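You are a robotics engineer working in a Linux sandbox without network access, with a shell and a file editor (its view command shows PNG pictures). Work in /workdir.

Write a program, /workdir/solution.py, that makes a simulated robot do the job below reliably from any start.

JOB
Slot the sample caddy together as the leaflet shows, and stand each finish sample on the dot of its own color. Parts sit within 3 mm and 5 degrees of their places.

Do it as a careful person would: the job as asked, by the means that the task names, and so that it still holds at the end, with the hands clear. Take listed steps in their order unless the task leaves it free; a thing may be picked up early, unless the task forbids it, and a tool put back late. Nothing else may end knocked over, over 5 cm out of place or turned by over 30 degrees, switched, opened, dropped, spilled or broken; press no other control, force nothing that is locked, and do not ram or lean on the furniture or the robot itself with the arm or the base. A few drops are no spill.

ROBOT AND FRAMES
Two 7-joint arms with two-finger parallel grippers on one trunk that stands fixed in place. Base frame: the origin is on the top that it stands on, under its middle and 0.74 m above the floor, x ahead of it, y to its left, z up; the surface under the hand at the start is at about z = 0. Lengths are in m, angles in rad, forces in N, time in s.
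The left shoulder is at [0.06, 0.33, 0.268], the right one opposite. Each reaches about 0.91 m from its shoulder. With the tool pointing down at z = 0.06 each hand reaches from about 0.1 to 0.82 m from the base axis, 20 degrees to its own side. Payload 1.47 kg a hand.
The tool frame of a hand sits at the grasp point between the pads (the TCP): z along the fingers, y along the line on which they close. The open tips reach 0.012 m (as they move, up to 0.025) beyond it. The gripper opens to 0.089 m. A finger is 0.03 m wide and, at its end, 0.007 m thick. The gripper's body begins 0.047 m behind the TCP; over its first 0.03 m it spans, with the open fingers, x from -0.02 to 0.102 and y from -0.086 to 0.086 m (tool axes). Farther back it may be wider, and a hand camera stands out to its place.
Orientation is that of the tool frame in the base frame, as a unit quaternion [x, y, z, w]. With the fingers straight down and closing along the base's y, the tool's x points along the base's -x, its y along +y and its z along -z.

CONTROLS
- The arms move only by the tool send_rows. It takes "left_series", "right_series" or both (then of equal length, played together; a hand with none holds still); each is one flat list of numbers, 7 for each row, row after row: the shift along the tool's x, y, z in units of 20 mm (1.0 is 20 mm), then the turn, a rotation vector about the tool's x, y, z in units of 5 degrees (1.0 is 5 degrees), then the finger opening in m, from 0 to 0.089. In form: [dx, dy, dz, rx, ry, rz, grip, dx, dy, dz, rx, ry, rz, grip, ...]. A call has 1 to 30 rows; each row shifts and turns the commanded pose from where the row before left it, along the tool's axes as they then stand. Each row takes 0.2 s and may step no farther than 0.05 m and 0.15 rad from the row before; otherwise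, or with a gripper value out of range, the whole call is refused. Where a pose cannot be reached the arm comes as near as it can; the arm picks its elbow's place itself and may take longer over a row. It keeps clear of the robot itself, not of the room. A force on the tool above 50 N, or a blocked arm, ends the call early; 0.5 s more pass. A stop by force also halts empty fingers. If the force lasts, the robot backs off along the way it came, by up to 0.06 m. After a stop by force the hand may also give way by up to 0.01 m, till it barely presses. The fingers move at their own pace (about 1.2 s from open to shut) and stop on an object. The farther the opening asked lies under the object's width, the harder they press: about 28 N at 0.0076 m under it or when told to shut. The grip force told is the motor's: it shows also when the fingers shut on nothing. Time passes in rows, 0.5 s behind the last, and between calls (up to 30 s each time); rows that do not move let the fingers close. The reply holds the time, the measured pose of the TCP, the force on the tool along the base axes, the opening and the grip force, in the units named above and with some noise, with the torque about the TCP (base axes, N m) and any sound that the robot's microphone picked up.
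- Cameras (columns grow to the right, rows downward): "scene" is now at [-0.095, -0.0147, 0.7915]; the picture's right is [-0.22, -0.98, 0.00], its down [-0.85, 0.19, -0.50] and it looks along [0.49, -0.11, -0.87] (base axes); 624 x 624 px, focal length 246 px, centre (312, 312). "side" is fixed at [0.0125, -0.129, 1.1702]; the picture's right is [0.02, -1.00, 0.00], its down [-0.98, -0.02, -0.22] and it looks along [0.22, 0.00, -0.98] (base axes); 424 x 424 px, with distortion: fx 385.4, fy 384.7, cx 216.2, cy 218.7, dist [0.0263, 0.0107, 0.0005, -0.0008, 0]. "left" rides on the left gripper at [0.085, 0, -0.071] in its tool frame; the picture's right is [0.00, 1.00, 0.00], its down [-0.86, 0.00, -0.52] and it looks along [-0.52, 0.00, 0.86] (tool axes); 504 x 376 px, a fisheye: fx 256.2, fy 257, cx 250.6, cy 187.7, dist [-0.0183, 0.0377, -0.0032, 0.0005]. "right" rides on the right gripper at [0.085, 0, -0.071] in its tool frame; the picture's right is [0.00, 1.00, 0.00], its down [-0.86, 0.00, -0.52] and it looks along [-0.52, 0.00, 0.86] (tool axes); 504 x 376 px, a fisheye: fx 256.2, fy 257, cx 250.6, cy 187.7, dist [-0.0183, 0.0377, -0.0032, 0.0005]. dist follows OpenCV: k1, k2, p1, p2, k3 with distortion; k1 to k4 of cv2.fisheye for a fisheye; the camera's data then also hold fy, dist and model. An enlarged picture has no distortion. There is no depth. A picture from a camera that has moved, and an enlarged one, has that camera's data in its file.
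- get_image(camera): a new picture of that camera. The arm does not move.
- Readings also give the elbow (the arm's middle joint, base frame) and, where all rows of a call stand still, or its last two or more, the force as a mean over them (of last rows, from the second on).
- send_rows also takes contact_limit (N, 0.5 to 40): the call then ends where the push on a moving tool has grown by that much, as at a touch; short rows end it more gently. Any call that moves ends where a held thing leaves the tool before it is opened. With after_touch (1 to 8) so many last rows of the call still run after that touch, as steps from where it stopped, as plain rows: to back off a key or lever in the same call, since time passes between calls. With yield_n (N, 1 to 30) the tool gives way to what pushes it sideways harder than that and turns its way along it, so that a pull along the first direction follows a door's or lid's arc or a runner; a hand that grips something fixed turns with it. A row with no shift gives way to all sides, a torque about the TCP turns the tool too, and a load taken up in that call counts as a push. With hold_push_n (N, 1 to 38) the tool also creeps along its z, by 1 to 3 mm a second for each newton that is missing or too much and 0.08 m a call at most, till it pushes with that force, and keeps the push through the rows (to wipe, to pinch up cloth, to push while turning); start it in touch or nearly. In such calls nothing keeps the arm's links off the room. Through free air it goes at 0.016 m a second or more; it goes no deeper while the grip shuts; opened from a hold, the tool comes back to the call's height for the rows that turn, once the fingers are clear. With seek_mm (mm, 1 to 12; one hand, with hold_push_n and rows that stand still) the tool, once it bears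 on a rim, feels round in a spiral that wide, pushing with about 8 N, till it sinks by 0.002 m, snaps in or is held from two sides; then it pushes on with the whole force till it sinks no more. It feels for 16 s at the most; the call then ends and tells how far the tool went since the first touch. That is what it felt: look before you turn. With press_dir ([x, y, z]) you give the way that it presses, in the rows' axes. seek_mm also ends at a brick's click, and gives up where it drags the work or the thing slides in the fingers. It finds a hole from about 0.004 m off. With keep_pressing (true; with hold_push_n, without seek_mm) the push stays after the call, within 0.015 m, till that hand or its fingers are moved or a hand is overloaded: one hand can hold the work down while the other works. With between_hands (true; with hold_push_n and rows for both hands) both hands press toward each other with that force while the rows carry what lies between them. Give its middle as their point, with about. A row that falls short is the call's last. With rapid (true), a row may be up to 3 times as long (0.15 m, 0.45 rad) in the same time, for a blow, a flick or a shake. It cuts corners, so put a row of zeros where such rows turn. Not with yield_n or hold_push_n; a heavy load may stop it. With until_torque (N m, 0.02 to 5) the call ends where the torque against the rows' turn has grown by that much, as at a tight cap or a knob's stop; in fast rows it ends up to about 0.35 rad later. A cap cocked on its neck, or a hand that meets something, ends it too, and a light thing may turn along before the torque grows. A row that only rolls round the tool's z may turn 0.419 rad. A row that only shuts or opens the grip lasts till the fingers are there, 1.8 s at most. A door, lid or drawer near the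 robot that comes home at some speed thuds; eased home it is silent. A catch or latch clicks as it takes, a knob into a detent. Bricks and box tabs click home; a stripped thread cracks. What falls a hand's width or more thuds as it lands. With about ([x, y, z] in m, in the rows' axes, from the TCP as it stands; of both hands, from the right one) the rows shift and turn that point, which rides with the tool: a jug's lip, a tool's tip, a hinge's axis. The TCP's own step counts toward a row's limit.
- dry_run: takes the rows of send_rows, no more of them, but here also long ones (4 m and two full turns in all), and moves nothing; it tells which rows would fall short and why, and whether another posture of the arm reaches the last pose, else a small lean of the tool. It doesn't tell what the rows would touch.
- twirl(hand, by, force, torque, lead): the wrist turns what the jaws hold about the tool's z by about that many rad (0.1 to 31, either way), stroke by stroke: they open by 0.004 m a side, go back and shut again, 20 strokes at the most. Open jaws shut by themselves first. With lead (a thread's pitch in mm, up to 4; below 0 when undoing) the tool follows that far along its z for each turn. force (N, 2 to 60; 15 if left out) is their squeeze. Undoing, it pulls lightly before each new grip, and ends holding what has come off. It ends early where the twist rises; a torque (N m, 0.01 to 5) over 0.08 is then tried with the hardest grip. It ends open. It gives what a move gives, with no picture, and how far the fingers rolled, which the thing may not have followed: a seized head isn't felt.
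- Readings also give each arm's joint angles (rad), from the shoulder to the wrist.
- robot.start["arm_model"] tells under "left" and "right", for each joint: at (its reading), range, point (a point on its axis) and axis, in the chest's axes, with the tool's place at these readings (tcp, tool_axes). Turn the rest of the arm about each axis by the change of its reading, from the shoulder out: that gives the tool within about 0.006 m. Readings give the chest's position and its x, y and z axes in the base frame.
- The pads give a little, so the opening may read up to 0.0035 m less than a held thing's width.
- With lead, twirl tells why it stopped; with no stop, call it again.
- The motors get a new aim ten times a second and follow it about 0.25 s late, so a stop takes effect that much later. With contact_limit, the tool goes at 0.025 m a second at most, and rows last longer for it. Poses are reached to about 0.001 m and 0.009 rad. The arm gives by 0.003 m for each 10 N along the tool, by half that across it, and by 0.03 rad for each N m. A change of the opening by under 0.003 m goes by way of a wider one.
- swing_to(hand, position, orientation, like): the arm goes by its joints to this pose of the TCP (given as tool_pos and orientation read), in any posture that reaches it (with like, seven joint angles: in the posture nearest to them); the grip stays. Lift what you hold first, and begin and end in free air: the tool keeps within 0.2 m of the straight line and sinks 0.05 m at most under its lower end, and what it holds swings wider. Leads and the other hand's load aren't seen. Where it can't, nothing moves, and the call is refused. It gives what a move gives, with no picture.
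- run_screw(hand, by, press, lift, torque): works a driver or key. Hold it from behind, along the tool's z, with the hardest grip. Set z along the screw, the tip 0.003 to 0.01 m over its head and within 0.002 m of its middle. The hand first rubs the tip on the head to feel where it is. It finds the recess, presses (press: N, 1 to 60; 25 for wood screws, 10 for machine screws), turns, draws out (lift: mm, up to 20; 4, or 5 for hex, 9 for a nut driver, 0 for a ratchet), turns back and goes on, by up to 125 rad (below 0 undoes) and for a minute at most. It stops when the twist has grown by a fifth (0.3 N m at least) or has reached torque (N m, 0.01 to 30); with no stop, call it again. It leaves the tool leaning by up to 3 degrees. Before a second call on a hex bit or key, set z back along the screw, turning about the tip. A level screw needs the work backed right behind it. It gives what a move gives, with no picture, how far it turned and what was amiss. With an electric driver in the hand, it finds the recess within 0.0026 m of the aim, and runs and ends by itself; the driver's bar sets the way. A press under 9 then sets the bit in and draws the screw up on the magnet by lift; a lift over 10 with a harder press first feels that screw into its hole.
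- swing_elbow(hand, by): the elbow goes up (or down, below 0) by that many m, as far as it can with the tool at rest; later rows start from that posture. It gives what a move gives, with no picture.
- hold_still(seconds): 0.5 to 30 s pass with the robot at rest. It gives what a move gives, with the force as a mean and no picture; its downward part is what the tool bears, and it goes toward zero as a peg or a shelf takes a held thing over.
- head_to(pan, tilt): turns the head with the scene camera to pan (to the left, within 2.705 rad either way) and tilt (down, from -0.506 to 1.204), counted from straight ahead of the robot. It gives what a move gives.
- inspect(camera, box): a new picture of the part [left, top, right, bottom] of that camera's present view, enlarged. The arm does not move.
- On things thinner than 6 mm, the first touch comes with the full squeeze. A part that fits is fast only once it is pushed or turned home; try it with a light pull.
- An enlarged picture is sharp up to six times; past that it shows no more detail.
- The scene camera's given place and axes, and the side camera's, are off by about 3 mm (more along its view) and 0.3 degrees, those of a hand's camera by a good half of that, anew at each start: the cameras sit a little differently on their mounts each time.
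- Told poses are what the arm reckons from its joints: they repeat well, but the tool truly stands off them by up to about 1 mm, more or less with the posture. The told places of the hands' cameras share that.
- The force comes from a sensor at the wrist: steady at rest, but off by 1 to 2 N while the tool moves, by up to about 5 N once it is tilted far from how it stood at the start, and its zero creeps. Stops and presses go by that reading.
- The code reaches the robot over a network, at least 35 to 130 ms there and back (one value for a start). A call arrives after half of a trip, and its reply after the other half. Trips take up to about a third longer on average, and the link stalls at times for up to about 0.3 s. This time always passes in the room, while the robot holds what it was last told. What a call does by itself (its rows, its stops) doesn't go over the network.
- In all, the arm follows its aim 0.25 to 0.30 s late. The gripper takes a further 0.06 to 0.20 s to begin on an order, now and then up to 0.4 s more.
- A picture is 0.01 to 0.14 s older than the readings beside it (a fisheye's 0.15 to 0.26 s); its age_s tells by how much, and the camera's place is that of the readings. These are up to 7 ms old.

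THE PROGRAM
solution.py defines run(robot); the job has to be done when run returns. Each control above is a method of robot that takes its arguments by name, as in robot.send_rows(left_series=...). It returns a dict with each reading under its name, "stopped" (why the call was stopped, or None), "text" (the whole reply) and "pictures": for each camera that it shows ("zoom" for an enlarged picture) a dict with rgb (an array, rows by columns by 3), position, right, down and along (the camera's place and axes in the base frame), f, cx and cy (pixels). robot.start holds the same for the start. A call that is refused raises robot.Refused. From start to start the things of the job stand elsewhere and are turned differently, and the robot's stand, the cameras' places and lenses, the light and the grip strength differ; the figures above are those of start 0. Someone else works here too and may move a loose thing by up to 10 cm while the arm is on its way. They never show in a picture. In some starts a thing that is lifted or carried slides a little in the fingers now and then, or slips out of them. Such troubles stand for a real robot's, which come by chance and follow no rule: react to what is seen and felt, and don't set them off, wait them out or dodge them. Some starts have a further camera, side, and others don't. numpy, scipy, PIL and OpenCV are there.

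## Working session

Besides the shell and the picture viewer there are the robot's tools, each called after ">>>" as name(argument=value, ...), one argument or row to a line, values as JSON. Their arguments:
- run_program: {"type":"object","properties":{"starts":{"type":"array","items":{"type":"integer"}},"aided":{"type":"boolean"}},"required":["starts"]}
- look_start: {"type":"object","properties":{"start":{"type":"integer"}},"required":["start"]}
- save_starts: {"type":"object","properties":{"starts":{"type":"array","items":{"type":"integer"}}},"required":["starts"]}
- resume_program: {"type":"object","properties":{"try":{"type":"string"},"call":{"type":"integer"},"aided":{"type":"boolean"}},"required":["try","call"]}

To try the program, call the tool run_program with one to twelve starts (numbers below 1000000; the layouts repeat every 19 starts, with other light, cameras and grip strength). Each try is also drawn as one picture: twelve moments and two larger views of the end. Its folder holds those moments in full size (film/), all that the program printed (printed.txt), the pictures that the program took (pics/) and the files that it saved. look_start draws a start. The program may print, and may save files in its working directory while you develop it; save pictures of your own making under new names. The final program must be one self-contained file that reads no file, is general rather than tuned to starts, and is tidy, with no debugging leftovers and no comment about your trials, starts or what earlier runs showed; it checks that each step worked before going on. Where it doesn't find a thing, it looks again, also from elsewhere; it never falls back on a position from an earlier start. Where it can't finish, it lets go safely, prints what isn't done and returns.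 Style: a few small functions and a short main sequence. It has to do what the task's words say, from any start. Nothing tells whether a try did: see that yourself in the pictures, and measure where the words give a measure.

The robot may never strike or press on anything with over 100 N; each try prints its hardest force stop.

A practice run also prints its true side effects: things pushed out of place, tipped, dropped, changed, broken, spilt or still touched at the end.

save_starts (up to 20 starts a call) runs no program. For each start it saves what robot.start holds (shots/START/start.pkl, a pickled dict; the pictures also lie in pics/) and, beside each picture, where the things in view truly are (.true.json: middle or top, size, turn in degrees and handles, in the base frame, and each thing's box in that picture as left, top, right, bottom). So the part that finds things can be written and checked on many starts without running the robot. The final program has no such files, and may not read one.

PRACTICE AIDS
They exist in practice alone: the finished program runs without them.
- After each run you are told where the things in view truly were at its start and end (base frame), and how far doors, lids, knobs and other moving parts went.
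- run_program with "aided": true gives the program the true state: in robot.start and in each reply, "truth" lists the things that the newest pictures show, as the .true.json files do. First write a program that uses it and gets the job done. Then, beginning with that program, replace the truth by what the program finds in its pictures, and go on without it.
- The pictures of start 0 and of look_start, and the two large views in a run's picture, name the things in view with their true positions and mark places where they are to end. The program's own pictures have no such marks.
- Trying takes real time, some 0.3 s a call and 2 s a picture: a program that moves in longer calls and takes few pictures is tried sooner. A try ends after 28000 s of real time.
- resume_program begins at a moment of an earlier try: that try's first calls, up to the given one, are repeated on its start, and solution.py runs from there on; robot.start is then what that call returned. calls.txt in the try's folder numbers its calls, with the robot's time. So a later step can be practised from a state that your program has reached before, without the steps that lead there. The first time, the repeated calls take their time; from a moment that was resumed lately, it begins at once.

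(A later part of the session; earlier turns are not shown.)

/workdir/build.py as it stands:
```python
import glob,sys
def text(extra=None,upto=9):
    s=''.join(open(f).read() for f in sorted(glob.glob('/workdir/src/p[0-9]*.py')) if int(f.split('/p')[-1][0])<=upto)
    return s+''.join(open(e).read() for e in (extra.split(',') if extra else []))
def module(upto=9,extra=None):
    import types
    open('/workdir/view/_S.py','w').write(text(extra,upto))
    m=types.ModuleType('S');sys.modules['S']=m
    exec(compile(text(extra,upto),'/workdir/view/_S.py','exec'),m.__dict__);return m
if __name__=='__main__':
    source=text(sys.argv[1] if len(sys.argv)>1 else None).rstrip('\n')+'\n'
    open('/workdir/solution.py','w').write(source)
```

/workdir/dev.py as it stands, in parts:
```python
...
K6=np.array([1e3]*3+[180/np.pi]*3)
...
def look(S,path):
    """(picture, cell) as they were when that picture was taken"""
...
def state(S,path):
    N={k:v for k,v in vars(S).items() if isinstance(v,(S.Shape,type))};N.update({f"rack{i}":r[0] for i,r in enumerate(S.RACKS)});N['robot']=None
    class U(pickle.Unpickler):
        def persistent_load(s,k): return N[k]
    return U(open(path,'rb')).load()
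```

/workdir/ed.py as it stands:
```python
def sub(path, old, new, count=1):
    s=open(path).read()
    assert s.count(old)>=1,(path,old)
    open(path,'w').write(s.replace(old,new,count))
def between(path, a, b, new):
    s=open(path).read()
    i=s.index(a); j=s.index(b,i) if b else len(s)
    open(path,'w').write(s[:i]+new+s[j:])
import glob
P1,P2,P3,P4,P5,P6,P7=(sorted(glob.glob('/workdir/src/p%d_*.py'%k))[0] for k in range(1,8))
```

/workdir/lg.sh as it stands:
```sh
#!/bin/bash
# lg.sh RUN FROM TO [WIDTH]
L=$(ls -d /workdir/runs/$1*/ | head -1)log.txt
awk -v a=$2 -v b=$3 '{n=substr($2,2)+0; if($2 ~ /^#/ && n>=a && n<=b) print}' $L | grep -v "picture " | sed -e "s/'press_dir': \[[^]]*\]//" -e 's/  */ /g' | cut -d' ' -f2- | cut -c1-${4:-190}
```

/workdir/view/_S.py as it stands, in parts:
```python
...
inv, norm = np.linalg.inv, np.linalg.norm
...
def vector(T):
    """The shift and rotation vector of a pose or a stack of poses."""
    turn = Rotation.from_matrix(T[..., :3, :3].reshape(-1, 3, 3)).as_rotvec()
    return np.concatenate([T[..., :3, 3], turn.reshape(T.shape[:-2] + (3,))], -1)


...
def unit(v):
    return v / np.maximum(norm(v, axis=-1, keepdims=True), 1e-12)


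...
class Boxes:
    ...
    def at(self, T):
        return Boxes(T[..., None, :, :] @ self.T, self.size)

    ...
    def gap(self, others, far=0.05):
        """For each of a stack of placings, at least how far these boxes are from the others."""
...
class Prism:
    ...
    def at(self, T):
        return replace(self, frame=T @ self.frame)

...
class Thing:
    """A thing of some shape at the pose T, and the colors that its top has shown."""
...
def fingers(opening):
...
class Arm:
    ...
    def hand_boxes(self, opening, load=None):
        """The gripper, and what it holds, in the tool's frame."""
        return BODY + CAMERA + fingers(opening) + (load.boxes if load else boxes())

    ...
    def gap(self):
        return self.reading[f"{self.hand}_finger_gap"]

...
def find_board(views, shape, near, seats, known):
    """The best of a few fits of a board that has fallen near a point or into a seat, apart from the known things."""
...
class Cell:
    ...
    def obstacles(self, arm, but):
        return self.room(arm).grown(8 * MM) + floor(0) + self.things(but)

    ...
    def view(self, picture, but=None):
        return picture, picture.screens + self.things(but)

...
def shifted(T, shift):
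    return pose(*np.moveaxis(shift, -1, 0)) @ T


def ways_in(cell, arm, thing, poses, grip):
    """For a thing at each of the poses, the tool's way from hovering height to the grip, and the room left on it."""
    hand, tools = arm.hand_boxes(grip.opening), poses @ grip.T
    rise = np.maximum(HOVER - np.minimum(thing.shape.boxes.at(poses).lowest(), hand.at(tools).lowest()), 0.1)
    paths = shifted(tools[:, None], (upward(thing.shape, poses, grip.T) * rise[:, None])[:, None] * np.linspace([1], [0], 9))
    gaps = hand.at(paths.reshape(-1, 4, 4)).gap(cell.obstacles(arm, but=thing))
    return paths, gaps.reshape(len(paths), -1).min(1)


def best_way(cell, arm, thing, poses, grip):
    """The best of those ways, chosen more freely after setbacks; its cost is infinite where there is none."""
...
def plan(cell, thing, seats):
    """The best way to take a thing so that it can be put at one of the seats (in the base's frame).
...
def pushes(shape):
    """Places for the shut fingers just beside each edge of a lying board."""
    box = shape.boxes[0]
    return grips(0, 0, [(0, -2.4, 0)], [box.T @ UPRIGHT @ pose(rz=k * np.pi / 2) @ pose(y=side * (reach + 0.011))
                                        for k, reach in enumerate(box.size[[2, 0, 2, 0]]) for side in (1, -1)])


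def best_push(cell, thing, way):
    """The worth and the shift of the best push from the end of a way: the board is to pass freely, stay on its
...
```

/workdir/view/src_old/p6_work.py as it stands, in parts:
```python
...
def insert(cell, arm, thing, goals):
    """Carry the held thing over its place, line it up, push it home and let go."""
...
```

```bash
cd /workdir && cat dev.py | head -60; cat t_lb.py | head -40; cat src/p3_arm.py | sed -n 1,110p
```

```text
import json,pickle,glob,numpy as np,cv2
from PIL import Image
np.set_printoptions(suppress=True,precision=2,linewidth=200)
K6=np.array([1e3]*3+[180/np.pi]*3)
def load(path):
    if path.endswith('.pkl'):
        d=pickle.load(open(path,'rb'))
        return list(d['pictures'].values())[0] if 'pictures' in d else d
    d=json.load(open(path[:-4]+'.json'));d={k:(np.array(v) if isinstance(v,list) else v) for k,v in d.items()}
    d['rgb']=np.array(Image.open(path))[...,:3];return d
def shapes(S): return {s.name:s for s in (S.DIVIDER,S.LONG_SIDE,S.HANDLE,S.CLIP,S.SAMPLE,S.BASE,S.RACKS[0][0],S.RACKS[1][0])}
def look(S,path):
    """(picture, cell) as they were when that picture was taken"""
    d=pickle.load(open(path,'rb'));p=S.Picture(d['data']);p.T=d['T'];p.mat=d['mat'];p.screens=S.Boxes(*d['screens'])
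    c=S.Cell.__new__(S.Cell);N=shapes(S)
    c.caddy=[S.Thing(N[n],T) for n,T in d['caddy']];c.loose=[S.Thing(N[n],T,col) for n,T,col in d['loose']]
    c.racks={N[n]:S.Boxes(*b) for n,b in d['racks'].items()};c.bench=d['bench'];c.walls=S.Boxes(*d['walls'])
    g=d['ground'];n=int(round(np.linalg.norm(g[1,0]-g[0,0])/0.004))+1;m=int(round(np.linalg.norm(g[0,1]-g[0,0])/0.004))+1
    c.ground=g[0,0]+np.linspace(0,1,n)[:,None,None]*(g[1,0]-g[0,0])+np.linspace(0,1,m)[None,:,None]*(g[0,1]-g[0,0])
    c.d=d
    return p,c
def overlay(S,pic,items,sc=2):
    im=cv2.resize(np.asarray(pic.data['rgb'],np.uint8),None,fx=sc,fy=sc,interpolation=cv2.INTER_CUBIC)
    im=((im/255.)**0.75*255).astype(np.uint8)
    for shape,T,screens in items:
        e=S.in_view(pic,screens,S.front_edges(pic,shape,T),T)
        if not len(e): continue
        uv,n,s=S.edge_pixels(pic,e,T);px=np.maximum(0.0003*s,2.0);m,st=S.nearest_edges(pic,uv,n,px)
        ok=np.clip(st/0.03-0.7,0,1)/(1+(m/(0.4*px))**2)>0.35
        for (u,v),o in zip(uv*sc-0.5,ok): cv2.circle(im,(int(u*16),int(v*16)),12,(0,255,0) if o else (255,0,0),-1,cv2.LINE_AA,4)
    return im
def sheet(ims,name,cols=2):
    h=max(i.shape[0] for i in ims);w=max(i.shape[1] for i in ims)
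    ims=[np.pad(i,((0,h-i.shape[0]),(0,w-i.shape[1]),(0,0))) for i in ims]
    while len(ims)%cols: ims.append(ims[0]*0)
    Image.fromarray(np.vstack([np.hstack(ims[k:k+cols]) for k in range(0,len(ims),cols)])).save(name)
def state(S,path):
    N={k:v for k,v in vars(S).items() if isinstance(v,(S.Shape,type))};N.update({f"rack{i}":r[0] for i,r in enumerate(S.RACKS)});N['robot']=None
    class U(pickle.Unpickler):
        def persistent_load(s,k): return N[k]
    return U(open(path,'rb')).load()
"""Offline: planning for boards that lie where they fell."""
import glob,numpy as np,dev,build,time,sys,pickle,fake
S=build.module()
from dev import K6
import t_fb
t_fb.S=S
F=pickle.load(open('view/fallen.pkl','rb'))
def cell(s):
    if s==115:
        ps=[dev.look(S,f'runs/029_start115/look_{n:04d}.pkl') for n in (159,162,165,168)];c0=ps[-1][1];shape=S.DIVIDER;near=np.array([.355,-.155,0])
        F[s]=S.find_board([c0.view(p) for p,_ in ps],shape,near,[],c0.caddy+c0.loose).T
    else: c0,ps,shape,near=t_fb.case(s)
    c,places=dev.state(S,sorted(glob.glob(f'runs/02[67]_start{s}/state_*'))[-1])
    c.out=set(c.arms);c.holder=None;c.last_let_go=near;c.caddy=c0.caddy;c.loose=c0.loose;c.setbacks=1
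    for a in c.arms:
        a.reading=dict(a.reading);a.reading[f'{a.hand}_joint angles']=list(c0.d['q'][a.hand]);a.load=a.holds_out=None
        def swing(q,a=a): 
            a.reading[f'{a.hand}_joint angles']=list(q);a.aim=a.tool_at(np.array(q))
            a.reading[f'{a.hand}_tool_pos']=a.aim[:3,3];a.reading[f'{a.hand}_orientation']=S.Rotation.from_matrix(a.aim[:3,:3]).as_quat();return True
        def move(*t,a=a,opening=None,**k):
            if opening is not None: a.reading[f'{a.hand}_finger_gap']=opening
            if t:
                print('      move',a.hand,(t[-1][:3,3]-a.aim[:3,3])*1e3,k);a.aim=t[-1];a.reading[f'{a.hand}_tool_pos']=a.aim[:3,3]
        a.swing=swing;a.move=move
    return c,places,shape
def take(c,w):
    c.travel(w.arm,w.posture);w.arm.load=S.Thing(w.thing.shape,S.inv(w.grip.T));c.forget(w.thing);w.arm.reading[f'{w.arm.hand}_finger_gap']=w.grip.width
    print('   take',w.arm.hand,'grip',S.vector(w.grip.T)[:3]*1e3,'z',w.grip.T[:3,2],f'w {w.grip.width*1e3:.0f} cost {w.cost:.0f}','tool',(w.T@w.grip.T)[:3,3]*1e3,'q',w.posture)
S.take=take
for s in map(int,sys.argv[1:]):
    c,places,shape=cell(s);t=S.Thing(shape,F[s]);c.loose.insert(0,t);t0=time.time()
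    seats=places[0].T@shape.turns
    print(s,shape.name,t.middle*1e3,'tipped',t.tipped,'caddy',len(c.caddy))
    for k in range(3):
        way=S.plan(c,t,seats)
        try:
            if np.isinf(way.cost):
                before={a:a.aim for a in c.arms}
                moves=[]
                for a in c.arms:

# ---------------------------------------------------------------- an arm: its model and its moves

# The right arm's links with all joints at zero, from the shoulder: link, from, to, radius (mm).
LINKS = [(0, (0, 0, -258), (0, 0, -258), 66), (0, (-68, 0, -228), (-68, 0, -228), 28),
         (0, (0, 0, -210), (0, 0, -110), 52),
         (1, (0, 0, -55), (0, 0, -55), 52), (1, (0, -5, 0), (0, 30, 0), 55),
         (2, (0, 90, 0), (0, 80, 80), 53), (2, (0, 40, 120), (0, 0, 160), 53),
         (3, (0, 0, 205), (52, 15, 293), 53), (3, (52, -30, 293), (52, -30, 293), 51),
         (4, (52, -80, 293), (-25, -80, 370), 51), (4, (-25, -40, 370), (-25, -40, 370), 51),
         (4, (-25, 0, 370), (-25, 0, 465), 49), (5, (-25, -20, 505), (-25, -60, 570), 42),
         (5, (-25, -55, 605), (-25, -50, 636), 42), (6, (-25, 0, 636), (-101, 0, 625), 47),
         (6, (-101, 0, 665), (-101, 0, 705), 44)]
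BODY = (boxes((-26, 26, -52, 52, -85, -47), (-33, 33, -52, 52, -125, -85), radius=8)
        + boxes((-38, 38, -50, 50, -160, -115), radius=20) + boxes((-57, -30, -14, 14, -121, -82)))
CAMERA = boxes((74, 111, -14, 14, -99, -65), (55, 80, -7, 7, -114, -88), (30, 55, -7, 7, -130, -104))
POST = (boxes((-50, 50, -50, 50, -30, 40), radius=30) + boxes((-35, 35, -30, 30, 0, 80), (-145, 78, -29, 29, 70, 112))
        + boxes((-27, 27, -18, 18, 0, 660)).at(pose(-0.017, 0, 0.1, ry=-13 * DEG))
        + boxes((-200, -125, -40, 40, 700, 860)))
REST = np.array([1.45, 0.1, -1.2, 1.0, 0.0, 0.9])
WRAPS = np.arange(7) % 2 == 0


def tip_reach(opening):
    """How far the finger tips reach past the tool point."""
    return np.interp(opening, [0.024, 0.045, 0.060, 0.089], [0.025, 0.024, 0.022, 0.012])


def fingers(opening):
    pad, tip = opening / MM / 2, tip_reach(opening) / MM
    out, back = (np.interp(opening, [0.006, 0.024, 0.045, 0.060, 0.089], values)
                 for values in ([57, 65, 73, 79, 87], [-34, -38, -44, -50, -60]))
    middle = (pad + 16 + out) / 2
    rows = np.array([(-15.5, 15.5, pad, pad + 7, tip - 9, tip), (-15.5, 15.5, pad, pad + 13, tip - 42, tip - 9),
                     (-15, 15, pad, pad + 21, -55, tip - 42), (-9, 9, pad, middle, -70, tip - 46),
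                     (-8, 8, middle, out, back - 38, (tip - 46 + back) / 2)])
    return boxes(*rows, *rows * [1, 1, -1, -1, 1, 1])


def shortest_path(postures, is_free):
    """The postures, by number, that lead from the first to the second along free joint lines."""
    cost = (norm((postures[:, None] - postures) * [1, 1, 0.8, 0.8, 0.4, 0.5, 0.2], axis=-1) + 0.2) ** 1.1
    checked = set()
    for _ in range(120):
        total, towards = dijkstra(cost, indices=1, return_predecessors=True)
        if np.isinf(total[0]):
            break
        path = [0]
        while path[-1] != 1:
            path.append(towards[path[-1]])
        for i, j in set(zip(path, path[1:])) - checked:
            if not is_free(np.linspace(postures[i], postures[j], 2 + int(cost[i, j] / 0.05))):
                cost[i, j] = cost[j, i] = np.inf
                break
            checked.add((i, j))
        else:
            return path[1:]
    return []


class Arm:
    """One arm: its kinematics, its shape and its commanded pose."""

    def __init__(self, robot, hand):
        self.robot, self.hand = robot, hand
        self.reading, self.mount, self.dead_ends = robot.start, np.eye(4), np.zeros((0, 7))
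        self.load = self.holds_out = None
        model = robot.start["arm_model"][hand]
        chest = pose(*robot.start["chest position"])
        chest[:3, :3] = np.transpose(robot.start["chest axes"])
        self.limits = np.array(model["range"]).T
        self.set_axes(unit(np.array(model["axis"]) @ chest[:3, :3].T), apply(chest, np.array(model["point"])))
        self.opening, self.aim = self.gap, pose(*self.tool[:3, 3])
        self.aim[:3, :3] = chest[:3, :3] @ Rotation.from_matrix(model["tool_axes"]).inv().as_matrix()
        self.lens = Picture(robot.start["pictures"][hand])
        self.camera = inv(self.aim) @ self.lens.T
        home = self.frames(-np.array(model["at"]))
        self.tool_home = home[7] @ self.aim
        self.set_axes(*self.joint_lines(home))
        side = np.array([1, -1 if hand == "left" else 1, 1])
        parts = [(link, beads(a * side, b * side, radius)) for link, a, b, radius in LINKS]
        self.balls = joined(part for _, part in parts).at(pose(*self.points[0]))
        self.link = np.concatenate([[link] * len(part.size) for link, part in parts])
        self.pool = self.random_postures(4000)
        self.pool_tools = self.tool_at(self.pool)

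    # kinematics

    def set_axes(self, axes, points):
        self.axes, self.points, self.twists = axes, points, np.zeros((7, 4, 4))
        self.twists[:, :3, :3] = np.cross(np.eye(3), axes[:, None])
        self.twists[:, :3, 3] = np.cross(points, axes)

    def frames(self, q):
        """How each link has moved at the joint angles q."""
        angle = q[..., None, None]
        turns = np.eye(4) + np.sin(angle) * self.twists + (1 - np.cos(angle)) * (self.twists @ self.twists)
        start = np.broadcast_to(np.eye(4), q.shape[:-1] + (4, 4))
        return np.stack(list(itertools.accumulate(np.moveaxis(turns, -3, 0), np.matmul, initial=start)), -3)

    def joint_lines(self, frames):
        axes, points = (np.einsum("...kij,kj->...ki", frames[..., :7, :3, :3], v) for v in (self.axes, self.points))
        return axes, points + frames[..., :7, :3, 3]

    def tool_at(self, q):
        return self.frames(q)[..., 7, :, :] @ self.tool_home

    def solve(self, targets, q, steps):
        """Step the postures q toward the tool poses by the least joint motion; also tell which arrived."""
        for _ in range(steps):
```

```bash
cd /workdir && cat > t_137.py <<'E'
import glob,numpy as np,dev,build,time,sys,pickle
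S=build.module()
from dev import K6
R='runs/036_start137'
def cell(calls):
    ps=[dev.look(S,f'{R}/look_{n:04d}.pkl') for n in calls];c0=ps[-1][1]
    c,places=dev.state(S,sorted(glob.glob(f'{R}/state_*'))[-1])
    c.out=set(c.arms);c.caddy=c0.caddy;c.loose=c0.loose;c.setbacks=2
    for a in c.arms:
        a.reading=dict(a.reading);a.reading[f'{a.hand}_joint angles']=list(c0.d['q'][a.hand]);a.load=a.holds_out=None
    return c,places,[p for p,_ in ps]
if __name__=='__main__':
    c,places,ps=cell((192,195,198,201))
    for t in c.loose:
        if t.shape in S.BOARDS: print(t.shape.name,S.vector(t.T)*K6,t.middle*1e3)
    views=[c.view(p) for p in ps]
    f=S.find_board(views,S.LONG_SIDE,np.array([.254,-.112,.03]),[],c.caddy+c.loose);t=S.Thing(S.LONG_SIDE,f.T);c.loose.insert(0,t)
    print(t.middle*1e3,t.T[:3,1])
    w=S.plan(c,t,None);print(w.cost,w.grip and S.vector(w.grip.T)*K6,w.grip and w.grip.opening)
    if np.isfinite(w.cost):
        tool=w.T@w.grip.T;hb=w.arm.hand_boxes(w.grip.opening).at(tool[None])
        h=[x for x in c.loose if x.shape is S.HANDLE][0]
        print('tool in handle frame',S.vector(S.inv(h.T)@tool)*K6)
        print('gap handle',hb.gap(h.boxes)*1e3,'all',hb.gap(c.obstacles(w.arm,but=t))*1e3)
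E
OMP_NUM_THREADS=1 python3 t_137.py
```

```text
handle panel [ 322.31 -164.8     6.     -0.      0.     -6.09] [ 322.31 -164.8    31.  ]
[ 309.61 -137.49   30.59] [0.01 0.12 0.99]
14.738671602516959 [ -96.     17.85   27.25   -0.    134.99 -119.07] 0.060357882626286004
tool in handle frame [-111.52   25.48   42.67    0.31 -179.94    0.  ]
gap handle [1.65] all [1.65]
```

```bash
cd /workdir && sed -n 110,262p src/p3_arm.py; cat t_plan.py | head -50
```

```text
        for _ in range(steps):
            frames = self.frames(q)
            tool, (axes, points) = frames[:, 7] @ self.tool_home, self.joint_lines(frames)
            jacobian = np.concatenate([np.cross(axes, tool[:, None, :3, 3] - points), axes], -1)
            error = np.c_[(targets - tool)[..., :3, 3], vector(targets @ inv(tool))[:, 3:]]
            change = (jacobian @ np.linalg.solve(jacobian.mT @ jacobian + 1e-4 * np.eye(6), error[..., None]))[..., 0]
            q = q + change / np.maximum(1, abs(change).max(1, keepdims=True) / 0.6)
        return q, norm(error, axis=1) < 0.002

    def random_postures(self, count):
        """Postures with the elbow up and the tool about downward."""
        q = RANDOM.uniform([-2.6, -1.3, -1.3, 0.7, -0.6, -0.5, -3], [2.9, 1.1, 1.3, 2.9, 0.6, 0.5, 3], (count, 7))
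        q[:, 5] += np.pi - q[:, 1] - q[:, 3]
        return q.clip(*self.limits)

    def hand_boxes(self, opening, load=None):
        """The gripper, and what it holds, in the tool's frame."""
        return BODY + CAMERA + fingers(opening) + (load.boxes if load else boxes())

    def arm_boxes(self, q):
        return Boxes(self.frames(q)[..., self.link, :, :] @ self.balls.T, self.balls.size)

    def boxes_at(self, q, loaded=True):
        return self.arm_boxes(q) + self.hand_boxes(self.gap, self.load if loaded else None).at(self.tool_at(q))

    def sight(self, q):
        """A stand-in for the picture that the hand camera would take in the posture q."""
        picture = copy.copy(self.lens)
        picture.T = self.tool_at(q) @ self.camera
        return picture

    def clearance(self, q, hand, obstacles):
        """For each posture, how far the arm is from the obstacles, and it and its hand from itself."""
        balls = self.arm_boxes(q)
        far_end = balls[self.link > 4] + hand.at(self.tool_at(q))
        return np.minimum(balls[self.link > 1].gap(obstacles), far_end.gap(balls[self.link < 3].grown(0.006)))

    # planning

    def postures_for(self, paths, hand, obstacles, seeds=10):
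        """For each path of tool poses, the best posture to start it from, and its cost (inf for none)."""
        distance = apart(paths[:, :1], self.pool_tools) + RANDOM.uniform(0, 0.12, (len(paths), len(self.pool)))
        q = self.pool[np.argsort(distance, 1)[:, :seeds]]
        q[:, 0] = self.q
        targets = np.repeat(paths, seeds, 0)
        q, good = self.solve(targets[:, 0], q.reshape(-1, 7), 14)
        track = [np.where(WRAPS, (q + np.pi) % (2 * np.pi) - np.pi, q)]
        for step in range(1, paths.shape[1]):
            q, arrived = self.solve(targets[:, step], track[-1], 3)
            track.append(q)
            good &= arrived
        track = np.stack(track, 1)
        slack = np.minimum(track - self.limits[0], self.limits[1] - track).min((1, 2))
        motion = abs(np.diff(track, axis=1)).max(2, initial=0).sum(1)
        good &= (slack > 0.06) & (motion < 0.1 + 7 * apart(targets[:, 0], targets[:, -1]))
        gap = np.zeros(len(track))
        if good.any():
            checked = track[good][:, np.unique(np.linspace(0, paths.shape[1] - 1, 3).astype(int))]
            gap[good] = self.clearance(checked.reshape(-1, 7), hand, obstacles).reshape(len(checked), -1).min(1)
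        cost = (0.06 / np.maximum(gap, MM) + 0.2 / np.clip(slack, 0.01, 0.4) + 0.5 * motion
                + 0.3 * abs(track[:, 0, [2, 4]]).sum(1) + 0.1 * norm(track[:, 0] - self.q, axis=1)
                + 100 * (norm(track[:, :1] - self.dead_ends, axis=-1) < 0.5).sum(1))
        cost = np.where(good & (gap > 8 * MM), cost, np.inf).reshape(-1, seeds)
        return track[:, 0].reshape(-1, seeds, 7)[np.arange(len(paths)), cost.argmin(1)], cost.min(1)

    def room_left(self, q, obstacles, height):
        """For each posture, how far the arm and its hand are from the obstacles, and the hand above that height."""
        hand = self.hand_boxes(self.gap, self.load)
        placed = hand.at(self.tool_at(q))
        return np.min([self.clearance(q, hand, obstacles), placed.gap(obstacles), placed.lowest() - height], 0)

    def legs(self, start, end):
        """Stops on the joint line from one posture to another, near enough to keep the tool's way flat."""
        way, middle = self.tool_at(np.linspace(start, end, 11))[:, :3, 3], (start + end) / 2
        bulge = norm(way - np.linspace(way[0], way[-1], 11), axis=1).max()
        if bulge > 0.15 or way[:, 2].min() < way[[0, -1], 2].min() - 0.03:
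            return self.legs(start, middle) + self.legs(middle, end)
        return [end]

    def route(self, goal, obstacles, height):
        """Postures that lead to the goal along straight joint lines, clear of the obstacles and above that height."""
        def gaps(q):
            return self.room_left(q, obstacles, height)

        ends = np.array([self.q, goal])
        for count, spread, margin in [(400, 0.1, 0.03)] + 4 * [(60, 0.6, 0.03)] + 8 * [(60, 0.4, 0.02)]:
            need = min(margin, gaps(ends).min() - 2 * MM)
            near = ends[0] + RANDOM.choice([0, 0, 0.25, 0.5, 0.75, 1, 1], (count, 1)) * (ends[1] - ends[0])
            near += RANDOM.normal(size=(count, 7)) * RANDOM.uniform(spread, spread + 0.7, (count, 1))
            nodes = np.vstack([near, self.random_postures(count // 4)]).clip(*self.limits + [[0.3], [-0.3]])
            nodes = np.vstack([ends, nodes[gaps(nodes) > margin]])
            if path := shortest_path(nodes, lambda q: gaps(q).min() >= need):
                return [stop for i, j in zip([0] + path, path) for stop in self.legs(nodes[i], nodes[j])]
        raise Failed(f"the {self.hand} arm finds no free way")

    # readings and moves

    @property
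    def q(self):
        return np.array(self.reading[f"{self.hand}_joint angles"])

    @property
    def waiting(self):
        """Its posture while the other arm works: out of the way, unless it holds a board out."""
        return np.r_[REST, self.q[6]] if self.holds_out is None else self.holds_out

    @property
    def gap(self):
        return self.reading[f"{self.hand}_finger_gap"]

    @property
    def tool(self):
        turn = Rotation.from_quat(self.reading[f"{self.hand}_orientation"]).as_rotvec()
        return pose(*self.reading[f"{self.hand}_tool_pos"], *turn)

    def call(self, control, **arguments):
        try:
            self.reading = getattr(self.robot, control)(**arguments)
        except self.robot.Refused as refusal:
            raise Failed(f"{control} was refused: {refusal}") from None
        return self.reading

    def swing(self, q):
        """Go by the joints to the tool pose of the posture q. Returns whether the arm has come to that posture."""
        target = self.tool_at(q)
        self.call("swing_to", hand=self.hand, position=target[:3, 3].tolist(), like=q.tolist(),
                  orientation=Rotation.from_matrix(target[:3, :3]).as_quat().tolist())
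        if self.reading["stopped"] or apart(target, self.tool) > 5 * MM:
            self.aim = self.tool
            raise Failed(f"the {self.hand} arm did not arrive: {self.reading['stopped']}")
        self.aim = target
        return abs(self.q - q).max() < 0.15

    def move(self, *targets, opening=None, step=0.03, **options):
        """Go through the tool poses in straight lines. Returns why the move was stopped, if it was."""
        self.opening = self.opening if opening is None else opening
        rows = []
        for target in targets or [self.aim]:
            change = vector(inv(self.aim) @ target)
            count = int(np.clip(np.ceil(max(norm(change[:3]) / step, norm(change[3:]) / 0.13)), 1, 30 // max(1, len(targets))))
            way = self.aim @ pose(*np.outer(change, np.linspace(0, 1, count + 1)))
            rows += [[*row, self.opening] for row in vector(inv(way[:-1]) @ way[1:]) / np.repeat([0.02, 5 * DEG], 3)]
            self.aim = target
        self.call("send_rows", **{f"{self.hand}_series": np.ravel(rows).tolist()}, **options)
        if self.reading["stopped"] or apart(self.aim, self.tool) > 3 * MM:
            self.aim = self.tool
        return self.reading["stopped"]

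    def press(self, rows, **options):
        """Press straight down with a steady force for some rows, then ease off."""
        if not self.move(*[self.aim] * rows, hold_push_n=10, press_dir=(-self.aim[2, :3]).tolist(), **options):
            self.aim = pose(z=-0.004) @ self.tool
            self.move(pose(z=0.004) @ self.aim)
import build,time,fake,sys
from dev import *
S=build.module();MM=S.MM
FALL=sys.argv[1]=='fall';rng=np.random.default_rng(int(sys.argv[2]))
_route=S.Arm.route
def route(a,goal,obstacles,height):
    try: return _route(a,goal,obstacles,height)
    except S.Failed:
        ends=np.array([a.q,goal]);hand=a.hand_boxes(a.gap,a.load);pl=hand.at(a.tool_at(ends))
        0 and print('ROUTE',a.hand,'load',bool(a.load),*ends,'clear',a.clearance(ends,hand,obstacles)*1e3,'hand',pl.gap(obstacles)*1e3,'low',pl.lowest()*1e3,'tools',*a.tool_at(ends)[:,:3,3]*1e3,*a.tool_at(ends)[:,:3,2],'line',a.room_left(np.linspace(*ends,12),obstacles,height)*1e3);raise
S.Arm.route=route
def fall(c,t):
    att=S.ATTITUDES[t.shape][1 if t.shape is S.SAMPLE or rng.random()<0.7 else 2]
    obst=c.things(but=t)+c.room(c.arms[0])+c.room(c.arms[1])+c.arms[0].balls[c.arms[0].link<1]+c.arms[1].balls[c.arms[1].link<1]
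    for _ in range(50):
        a,yaw=rng.uniform(0,2*np.pi,2)
        if t.shape is S.SAMPLE and rng.random()<0.6: yaw=a+np.pi/2
        d=np.linspace(0,rng.uniform(0.03,0.16),60)
        Ts=S.pose(t.T[0,3]+d*np.cos(a),t.T[1,3]+d*np.sin(a),rz=yaw)@att
        g=t.shape.boxes.at(Ts).gap(obst)
        if g[0]>0:
            k=np.argmax(g<0)-1 if (g<0).any() else -1
            t.T=Ts[k];return g[k]
for i in map(int,sys.argv[3:]):
    c=fake.cell_for(S,i);t0=time.time();line=f'{i}: '
    w=c.walls;c.walls=c.start_walls
    try:
        for a in c.arms: c.park(a,height=min(0.24,a.tool[2,3]-0.04))
    except S.Failed as e: line+=f'PARK {e} '
    c.walls=w
    order=['grey','brown','black','white','yellow','red']
    def carry(c,way):
        global line
        t=way.thing;arm=way.arm;g=[n for n,x in enumerate(S.HANDLING[t.shape].grips[t.tipped]) if x is way.grip][0]
        c.travel(arm,way.posture);arm.load=S.Thing(t.shape,S.inv(way.grip.T))
        try:
            w2=S.best_way(c,arm,t,c.base.T@way.seats,S.replace(way.grip,opening=way.grip.release));c.travel(arm,w2.posture)
        finally: arm.load=None
        t.T=w2.T
        line+=f' {t.shape.name.split()[-1][0]}{arm.hand[0].upper()}{g}({way.cost:.0f})'+(f'{(t.middle[:2]*1e3).round()}' if FALL and t.middle[2]<0.045 else '')
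    for k,p in enumerate(S.leaflet_places()):
        shape=p.shape;goals=p.T@shape.turns
        ts=[t for t in c.loose if t.shape is shape and (shape is not S.SAMPLE or t.colors[0]==order[k-11])]
        if ts and FALL and shape in S.BOARDS: c.loose.remove(ts[0])
        elif ts:
            if FALL:
                ts=ts[:1];g=fall(c,ts[0]);line+=f'\n   {shape.name} {ts[0].middle[:2]*1e3} up {ts[0].T[2,2]:.0f} gap {g*1e3:.0f}:'
            t=ts[0]
            try:
                for _ in range(7):
```

```bash
cd /workdir && export OMP_NUM_THREADS=1 && (timeout 280 python3 t_plan.py x 1 $(seq 0 18) > view/plan_before.txt 2>&1 &) ; sleep 3; python3 - <<'E'
from ed import *
sub(P6,'''    hand, tools = arm.hand_boxes(grip.opening), poses @ grip.T
    rise =''','''    hand, tools = arm.hand_boxes(grip.opening) + fingers(grip.width), poses @ grip.T
    rise =''')
sub(P6,'''"""For a thing at each of the poses, the tool's way from hovering height to the grip, and the room left on it."""''',
'''"""For a thing at each of the poses, the tool's way from hovering height to the grip, and the room on it for the
    open and the closed fingers."""''')
E
timeout 280 python3 t_plan.py x 1 $(seq 0 18) > view/plan_after.txt 2>&1; sleep 2; cut -c1-220 view/plan_before.txt | head -20; echo; cut -c1-220 view/plan_after.txt | head -20
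```

```text
0:  dL0(7) dL0(5) dL0(6) dL0(6) sL0(8) sR2(15) pR0(5) cR0(10) cR0(9) cL0(11) cR0(11) sL0(8) sL0(7) sR0(8) sR0(8) sR0(8) 8s swings 46
1:  dL0(7) dL0(6) dL0(6) dL0(6) sR0(9) sR1(11) pR0(5) cL1(15) cR1(16) cL14(27) cR2(19) sR0(6) sR0(8) sR0(6) sR1(19) sR0(8) 9s swings 50
2:  dL0(7) dL0(6) dL0(6) dL0(6) sL0(7) sL1(11) pL0(5) cL0(10) cL0(10) cL10(23) cL0(10) sL0(7) sL0(8) sR0(8) sL0(9) sL0(8) 7s swings 41
3:  dL0(7) dL0(6) dL0(6) dL0(6) sL0(7) sL1(11) pL0(5) cL0(9) cL0(9) cL0(9) cL2(16) sL0(7) sL0(7) sL0(6) sL0(8) sR0(9) 7s swings 37
4:  dL0(7) dL0(6) dL0(6) dL0(6) sL0(7) sL1(11) pL0(5) cL2(22) cR8(23) cL1(16) cL0(10) sL0(7) sR0(9) sL0(8) sL0(8) sL0(8) 10s swings 46
5:  dR0(7) dR0(5) dR0(5) dL0(7) sL0(7) sR1(12) pR0(5) cL1(19) cL2(16) cR1(17) cL1(15) sL0(7) sL0(8) sR0(8) sR0(9) sR0(7) 8s swings 45
6:  dL0(7) dL0(5) dL0(5) dL0(5) sL0(7) sL1(11) pL0(5) cL1(14) cR0(15) cR0(9) cL2(17) sL0(8) sL0(7) sL0(6) sL0(7) sL0(8) 7s swings 41
7:  dL0(7) dL0(6) dL0(6) dL0(5) sL0(7) sL1(11) pL0(5) cL2(16) cL0(9) cL0(10) cL10(63) sL1(12) sL0(8) sL0(7) sL0(7) sR0(9) 10s swings 39
8:  dL0(7) dL0(6) dL0(6) dL0(6) sL0(7) sL1(11) pL0(5) cL0(9) cL0(9) cL0(10) cL10(23) sL1(11) sL0(8) sL0(7) sL0(8) sL0(8) 7s swings 37
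9:  dL0(7) dL0(6) dL0(5) dL0(5) sL0(7) sL1(11) pL0(5) cL0(10) cL1(14) cL0(9) cL0(9) sL0(7) sL0(7) sL0(7) sL0(8) sL0(8) 7s swings 36
10:  dR0(7) dR0(5) dR0(6) dL0(7) sL0(7) sR1(12) pR0(5) cL0(11) cR1(17) cL0(10) cL1(14) sL0(7) sL0(7) sR0(8) sR0(7) sR0(7) 8s swings 45
11:  dL0(7) dL0(5) dL0(5) dL0(5) sL0(8) sL1(11) pL0(5) cL0(9) cL0(9) cL0(11) cL8(24) sL0(7) sL0(8) sL0(6) sL0(9) sL0(7) 7s swings 37
12:  dR0(7) dR0(5) dR0(5) dL0(7) sL0(7) sR1(12) pR0(5) cL2(22) cR0(12) cR0(10) cL0(11) sR2(11) sL0(9) sR0(8) sL0(9) sL0(7) 8s swings 49
13:  dL0(7) dL0(6) dL0(6) dL0(5) sL0(8) sR1(12) pR0(5) cL1(16) cL0(9) cL2(17) sR0(9) sR0(7) sL0(9) sR0(8) sR0(8) sR0(8) 8s swings 43
14:  dL0(7) dL0(6) dL0(6) dL0(6) sR0(9) sR1(11) pR0(5) cR0(10) cL0(11) cR1(17) sR0(7) sR0(8) sL0(9) sR0(8) sR0(8) sL0(9) 8s swings 48
15:  dR0(7) dR0(5) dR0(5) dL0(7) sL0(7) sR1(12) pR0(5) cL0(11) cL0(10) cL2(16) cR1(18) sR1(8) sL0(9) sR0(8) sL0(9) sR0(9) 8s swings 46
16:  dL0(7) dL0(5) dL0(6) dL0(5) sL0(7) sL1(11) pL0(5) cL0(10) cL0(9) cL0(10) cL0(10) sL0(6) sL0(7) sL0(7) sL0(8) sL0(8) 7s swings 37
17:  dR0(7) dL0(7) dL0(6) dL0(5) sL0(8) sL1(11) pL0(5) cL0(10) cL0(9) cL0(10) cL2(16) sL0(6) sL0(7) sR0(8) sL0(10) sR0(9) 7s swings 40
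18:  dL0(7) dL0(6) dL0(6) dL0(6) sL0(7) sL1(11) pL0(5) cL0(9) cL2(16) cL0(11) sL0(51)>other> cL2(17) sL0(8) sL0(8) sL0(7) sL0(8) sL0(8) 13s swings 38

0:  dL0(7) dL0(5) dL0(6) dL0(6) sL0(8) sR2(15) pR0(5) cR0(11) cR0(10) cL0(11) cR0(12) sL0(9) sL0(7) sR0(9) sR0(8) sR0(8) 8s swings 46
1:  dL0(7) dL0(6) dL0(6) dL0(6) sR0(9) sR1(11) pR0(5) cL0(16) cR1(18) cL2(23) cR2(20) sR0(8) sR0(7) sR0(8) sR1(19) sR0(8) 8s swings 45
2:  dL0(7) dL0(6) dL0(6) dL0(6) sL0(7) sL1(11) pL0(5) cL0(10) cL0(10) cL10(23) cL0(10) sL0(8) sL0(7) sR0(9) sL0(9) sL0(8) 7s swings 41
3:  dL0(7) dL0(6) dL0(6) dL0(5) sL0(7) sL1(11) pL0(5) cL0(10) cL0(10) cL0(10) cL2(17) sL0(8) sL0(7) sL0(8) sL0(8) sR0(9) 7s swings 37
4:  dL0(7) dL0(6) dL0(5) dL0(6) sL0(7) sL1(11) pL0(5) cL8(22) cR8(24) cL1(17) cL0(10) sL0(8) sR0(9) sL0(9) sL0(8) sL0(8) 11s swings 45
5:  dR0(7) dR0(5) dR0(5) dL0(7) sL0(7) sR1(12) pR0(5) cL6(19) cL2(17) cR1(18) cL1(17) sL0(8) sL0(8) sR0(9) sR0(9) sR0(8) 9s swings 45
6:  dL0(7) dL0(5) dL0(6) dL0(5) sL0(7) sL1(11) pL0(5) cL0(15) cR0(16) cR0(10) cL2(19) sL0(9) sL0(8) sL0(8) sL0(8) sL0(8) 8s swings 40
7:  dL0(7) dL0(6) dL0(6) dL0(6) sL0(7) sL1(11) pL0(5) cL2(18) cL0(10) cL0(10) cL10(63) sL1(14) sL0(8) sL0(8) sL0(7) sR0(9) 11s swings 39
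8:  dL0(7) dL0(6) dL0(6) dL0(6) sL0(7) sL1(11) pL0(5) cL0(10) cL0(10) cL0(10) cL10(23) sL1(12) sL0(8) sL0(8) sL0(8) sL0(8) 7s swings 37
9:  dL0(7) dL0(5) dL0(5) dL0(5) sL0(7) sL1(11) pL0(5) cL0(10) cL1(16) cL0(10) cL0(10) sL0(8) sL0(7) sL0(8) sL0(8) sL0(8) 7s swings 36
10:  dR0(7) dR0(5) dR0(6) dL0(7) sL0(7) sR1(12) pR0(5) cL0(12) cR1(19) cL0(11) cL1(16) sL0(8) sL0(7) sR0(9) sR0(7) sR0(8) 9s swings 44
11:  dL0(7) dL0(6) dL0(5) dL0(5) sL0(7) sL1(11) pL0(5) cL0(10) cL0(10) cL0(12) cL8(24) sL0(8) sL0(7) sL0(8) sL0(9) sL0(8) 7s swings 37
12:  dR0(7) dR0(5) dR0(5) dL0(7) sL0(7) sR1(12) pR0(5) cL2(23) cR0(12) cR0(10) cL0(12) sR2(13) sL0(9) sR0(9) sL0(9) sL0(8) 8s swings 49
13:  dL0(7) dL0(6) dL0(6) dL0(5) sL0(8) sR1(12) pR0(5) cL1(18) cL0(10) cL2(19) sR0(10) sR0(7) sL0(9) sR0(9) sR0(8) sR0(8) 8s swings 43
14:  dL0(7) dL0(6) dL0(6) dL0(6) sR0(9) sR1(11) pR0(5) cR0(10) cL0(11) cR1(20) sR0(8) sR0(7) sL0(9) sR0(9) sR0(8) sL0(9) 8s swings 49
15:  dR0(7) dR0(5) dR0(5) dL0(7) sL0(7) sR1(12) pR0(5) cL0(11) cL0(10) cL2(18) cR2(21) sR1(10) sL0(9) sR0(9) sL0(9) sR0(9) 8s swings 46
16:  dL0(7) dL0(5) dL0(5) dL0(5) sL0(7) sL1(11) pL0(5) cL0(11) cL0(10) cL0(10) cL0(10) sL0(8) sL0(7) sL0(8) sL0(7) sL0(8) 7s swings 38
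17:  dR0(7) dL0(7) dL0(6) dL0(5) sL0(7) sL1(11) pL0(5) cL0(10) cL0(10) cL0(10) cL2(17) sL0(8) sL0(7) sR0(10) sL0(10) sR0(9) 8s swings 40
18:  dL0(7) dL0(6) dL0(6) dL0(6) sL0(7) sL1(11) pL0(5) cL0(10) cL2(17) cL0(11) sL0(53)>other> cL2(19) sL0(9) sL0(7) sL0(8) sL0(7) sL0(8) 15s swings 38
```

```bash
cd /workdir && export OMP_NUM_THREADS=1 && cat > t_137b.py <<'E'
from t_137 import *
for calls in ((192,195,198,201),(214,217,220,223),(233,236,239,242),(403,406,409,412)):
    c,places,ps=cell(calls)
    views=[c.view(p) for p in ps];t0=time.time()
    c.loose=[x for x in c.loose if not x.is_lying_board]
    f=S.find_board(views,S.LONG_SIDE,np.array([.254,-.112,.03]),[],c.caddy+c.loose);t=S.Thing(S.LONG_SIDE,f.T);c.loose.insert(0,t)
    print(t.middle*1e3,t.T[:3,1])
    for k in range(3):
        w=S.plan(c,t,None);print('  plan',w.cost,w.grip and S.vector(w.grip.T)*K6)
        if np.isfinite(w.cost): break
        ways = [S.best_way(c, arm, S.Thing(t.shape, T), T[None], grip) for T in t.T @ t.shape.turns for grip in S.pushes(t.shape) for arm in c.arms]
        options = [(*S.best_push(c, t, way), way) for way in ways if np.isfinite(way.cost)]
        for o in options: print('     push',f'{o[0]*1e3:.2f}',o[1]*1e3,o[2].arm.hand,o[2].tool()[:3,3]*1e3,f'{o[2].cost:.0f}')
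        o=max(options,key=lambda o:o[0]);t.T=S.shifted(t.T,o[1]-0.004*S.unit(o[1]))
    print('  ',time.time()-t0)
E
python3 t_137b.py
```

```text
[ 309.61 -137.49   30.59] [0.01 0.12 0.99]
  plan inf None
     push -1.16 [-33.81   3.57   0.  ] left [ 433.26 -147.42   52.89] 9
     push -1.16 [-33.81   3.57   0.  ] right [ 433.26 -147.42   52.89] 9
     push -1.58 [63.68 -6.42  0.  ] left [ 186.57 -121.95   53.13] 13
     push -1.39 [63.68 -6.42  0.  ] right [ 186.57 -121.95   53.13] 9
     push -1.32 [63.68 -6.42  0.  ] left [ 186.57 -121.95   53.13] 8
     push -1.44 [63.68 -6.42  0.  ] right [ 186.57 -121.95   53.13] 11
     push -1.24 [-33.81   3.57   0.  ] left [ 433.26 -147.42   52.89] 11
     push -1.19 [-33.81   3.57   0.  ] right [ 433.26 -147.42   52.89] 10
  plan 7.483709341942326 [ 96.   -17.85  22.75   0.   119.07 134.99]
   13.92129635810852
[ 309.91 -137.98   30.4 ] [0.02 0.16 0.99]
  plan inf None
     push -0.86 [-33.81   3.6    0.  ] left [ 433.67 -147.24   52.43] 5
     push -0.89 [-33.81   3.6    0.  ] right [ 433.67 -147.24   52.43] 6
     push -1.31 [63.68 -6.4   0.  ] left [ 186.98 -121.7    53.01] 9
     push -1.26 [63.68 -6.4   0.  ] right [ 186.98 -121.7    53.01] 8
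     push -1.37 [63.68 -6.4   0.  ] left [ 186.98 -121.7    53.01] 10
     push -1.40 [63.68 -6.4   0.  ] right [ 186.98 -121.7    53.01] 10
     push -1.14 [-33.81   3.6    0.  ] left [ 433.67 -147.24   52.43] 11
     push -1.15 [-33.81   3.6    0.  ] right [ 433.67 -147.24   52.43] 11
  plan 7.743036208828831 [ 96.   -17.01  22.31   0.   116.91 136.87]
   12.634976625442505
[ 309.86 -137.34   31.61] [-0.03 -0.28 -0.96]
  plan inf None
     push -1.14 [-33.81   3.61   0.  ] left [ 433.91 -143.43   53.12] 6
     push -1.18 [-33.81   3.61   0.  ] right [ 433.91 -143.43   53.12] 7
     push -1.72 [63.71 -6.09  0.  ] left [ 187.17 -118.47   53.42] 12
     push -1.38 [63.71 -6.09  0.  ] right [ 187.17 -118.47   53.42] 5
     push -1.65 [63.71 -6.09  0.  ] left [ 187.17 -118.47   53.42] 11
     push -1.48 [63.71 -6.09  0.  ] right [ 187.17 -118.47   53.42] 7
     push -1.40 [-33.81   3.61   0.  ] left [ 433.91 -143.43   53.12] 11
     push -1.25 [-33.81   3.61   0.  ] right [ 433.91 -143.43   53.12] 9
  plan 6.103648069394786 [ 96.   -13.61  20.96   0.   107.67 144.25]
   12.579910278320312
[ 310.39 -138.07   29.76] [0.02 0.14 0.99]
  plan inf None
     push -0.83 [-33.81   3.57   0.  ] left [ 434.08 -147.68   52.02] 6
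     push -1.17 [-33.81   3.57   0.  ] right [ 434.08 -147.68   52.02] 13
     push -1.25 [63.68 -6.39  0.  ] left [ 187.39 -122.26   52.27] 10
     push -1.24 [63.68 -6.39  0.  ] right [ 187.39 -122.26   52.27] 10
     push -1.25 [63.68 -6.39  0.  ] left [ 187.39 -122.26   52.27] 10
     push -1.19 [63.68 -6.39  0.  ] right [ 187.39 -122.26   52.27] 9
     push -1.12 [-33.81   3.57   0.  ] left [ 434.08 -147.68   52.02] 12
     push -0.82 [-33.81   3.57   0.  ] right [ 434.08 -147.68   52.02] 5
  plan 5.766075122576629 [ 96.   -17.5   22.57   0.   118.19 135.76]
   13.478538274765015
```

```bash
cd /workdir && grep -B4 "take FAILED the long side is not where" runs/036_start137/log.txt | grep "refine track\|locate long" | sed -e 's/  */ /g' | cut -c1-170; ./lg.sh 036_start134 325 340 200 | grep -v search | head -30;  ./lg.sh 036_start140 293 299 260 | grep -v search
```

```text
28 #188 locate long side [ 341.09 -114.72 6.26 -7.67 -1.15 -6.08] share 0.17 shown 0.69 close 0.32 moved [12.37 6.86 0.25 -7.63 -1.56 0.15]
62 #262 locate long side [ 313.38 -114.51 23.51 73.69 -4.07 -4.54] share 0.64 shown 0.32 close 0.75 moved [ 1. -3.17 0.43 -5.12 0.02 0.53]
78 #294 locate long side [ 312.25 -114.1 24.93 74.93 -3.4 -6.41] share 0.75 shown 0.46 close 0.73 moved [ 0.04 0.16 0.94 2.37 -0.63 -1.12]
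106 #364 locate long side [ 312.27 -113.32 25.84 75. -3.76 -5. ] share 0.75 shown 0.35 close 0.76 moved [-0.2 -0.5 -0.44 -4.05 0.08 0.04]
132 #417 refine track long side [ 312.63 -114.57 23.71 74.75 -4.17 -4.88] share 0.78 shown 0.34 close 0.76 moved [-0.24 -3.02 0.95 -9.65 -0.15 0.42]
132 #417 locate long side [ 311.35 -113.85 25.61 75.57 -3.86 -5.36] share 0.84 shown 0.56 close 0.79 moved [-1.58 -1.08 0.55 -8.86 -0.22 -0.13]
154 #468 refine track long side [ 312.2 -113.49 25.69 74.98 -3.81 -5.17] share 0.75 shown 0.36 close 0.75 moved [-0.27 -1.1 0.47 -4.64 -0.08 -0.03]
154 #468 locate long side [ 313.56 -114.33 23.52 73.75 -4.1 -4.57] share 0.70 shown 0.34 close 0.75 moved [ 1.17 -3.36 0.77 -5.84 0.04 0.63]
178 #522 refine track long side [ 312.89 -114.3 23.46 73.92 -4.15 -4.81] share 0.74 shown 0.35 close 0.75 moved [ 0.79 -3.99 0.58 -6.89 -0.13 0.49]
178 #522 locate long side [ 313.5 -113.64 25.8 73.36 -5.24 -3.21] share 0.96 shown 0.71 close 0.75 moved [ 1.32 -1.57 0.24 -7.36 0.05 2.31]
185 #539 locate long side [ 312.14 -113.66 25.84 75.03 -3.79 -5.14] share 0.77 shown 0.36 close 0.74 moved [-0.14 -0.92 -0.18 -4.66 -0.05 -0.06]
#325 swing_to right 522.4 [ 594.5 -490.2 453.6] F [-0.3, -0.3, -0.2] gap 0.0328 0.0 
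#326 swing_to right 525.1 [ 606.7 -140.7 780.1] F [-0.1, -0.6, -0.3] gap 0.0328 0.1 
#327 swing_to left 529.3 [ 318.8 -273.5 308. ] F [-1.0, 0.5, -0.2] gap 0.03 0.0 
#328 swing_to left 530.9 [ 53.8 -162.4 208.5] F [-1.5, 0.2, 0.2] gap 0.03 0.0 
#329 send_rows left 532.2 [ 54.1 -162.5 208.3] F [-0.9, -0.1, 0.3] gap 0.0331 0.0 
#331 refine track corner clip [ 50.14 -221.93 -0.01 0.02 -0. -85.62] share 0.42 shown 0.99 close 0.42 moved [-0.1 0.99 -0.01 0.02 0.01 9.14]
#331 locate corner clip [ 51.82 -222.2 -0.15 0.01 -0.08 -99.27] share 0.99 shown 0.99 close 0.85 moved [ 0.03 2.69 -0.15 0.06 -0.04 -4.51]
#331 clip_attitude [-0. 0. 1.] -> [0. 0. 1.]
#332 send_rows left 541.1 [ 54.9 -197. 83.2] F [-0.8, -0.3, -0.1] gap 0.0331 0.0 {'contact_limit': 6} 
#334 refine track corner clip [ 51.77 -222.7 -0.67 0.02 -0.14 -99.32] share 0.97 shown 1.00 close 0.85 moved [ 0.5 0.03 -0.52 0.05 -0.03 -0.05]
#334 clip_attitude [-0. 0. 1.] -> [0. 0. 1.]
#335 send_rows left 544.8 [ 53.7 -208.8 37.3] F [-0.9, 0.0, 0.4] gap 0.0331 0.0 {'contact_limit': 6} 
#336 send_rows left 546.2 [ 54.1 -208.8 37.3] F [-0.9, 0.3, 0.3] gap 0.0226 27.9 
#337 send_rows left 547.9 [ 58. -163.3 208.1] F [-0.8, 0.0, -0.2] gap 0.0226 27.4 
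#338 swing_to left 549.8 [ 221.7 -138.8 270.2] F [-0.5, -0.1, -0.1] gap 0.0226 27.7 
#338 REFUSED (FAILED-like) swing_to {'hand': 'left', 'position': [0.456, 0.283, 0.208], 'like': [-1.587, -0.603, 1.456, 2.039, 0.538, 1.496, -0.364], 'orientation': [0.991, 0.0, -0.131, -0.0]} it foun
#338 put FAILED swing_to was refused: it found no way there; nothing moved
#339 swing_to left 552.2 [ 158. -151. 227.4] F [-0.2, 0.0, -0.6] gap 0.0226 27.8 
#340 swing_to left 553.9 [ 95.8 -135.1 207.9] F [-0.4, 0.2, -0.5] gap 0.0226 27.4 
#293 refine track corner clip [55.6 73.89 -0.3 0. -0.11 10.79] share 0.95 shown 1.00 close 0.78 moved [-0.28 0.11 -0.26 -0. -0.1 -0.63]
#293 clip_attitude [-0. -0. 1.] -> [0. 0. 1.]
#294 send_rows left 458.8 [79.6 79.2 31.5] F [-0.4, -2.3, -0.8] gap 0.0333 0.1 {'contact_limit': 6} 
#295 send_rows left 460.2 [79.8 79.3 31.5] F [-0.4, -2.4, -0.5] gap 0.0232 22.2 
#296 send_rows left 462.6 [247.6 106.9 202.5] F [-0.5, -2.6, -0.6] gap 0.0228 21.7 
#296 REFUSED (FAILED-like) swing_to {'hand': 'left', 'position': [0.328, 0.052, 0.286], 'like': [1.169, 0.137, -0.372, 1.704, 0.004, 1.819, 1.364], 'orientation': [0.927, 0.276, -0.099, -0.233]} it found no way there; nothing moved
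#296 put FAILED swing_to was refused: it found no way there; nothing moved
#297 swing_to left 465.2 [398. 146.4 305.4] F [-0.1, -0.7, -0.3] gap 0.0228 21.6 
#298 swing_to left 469.8 [262.7 26.7 201.5] F [-0.2, 1.1, 0.5] gap 0.0228 21.6 
```

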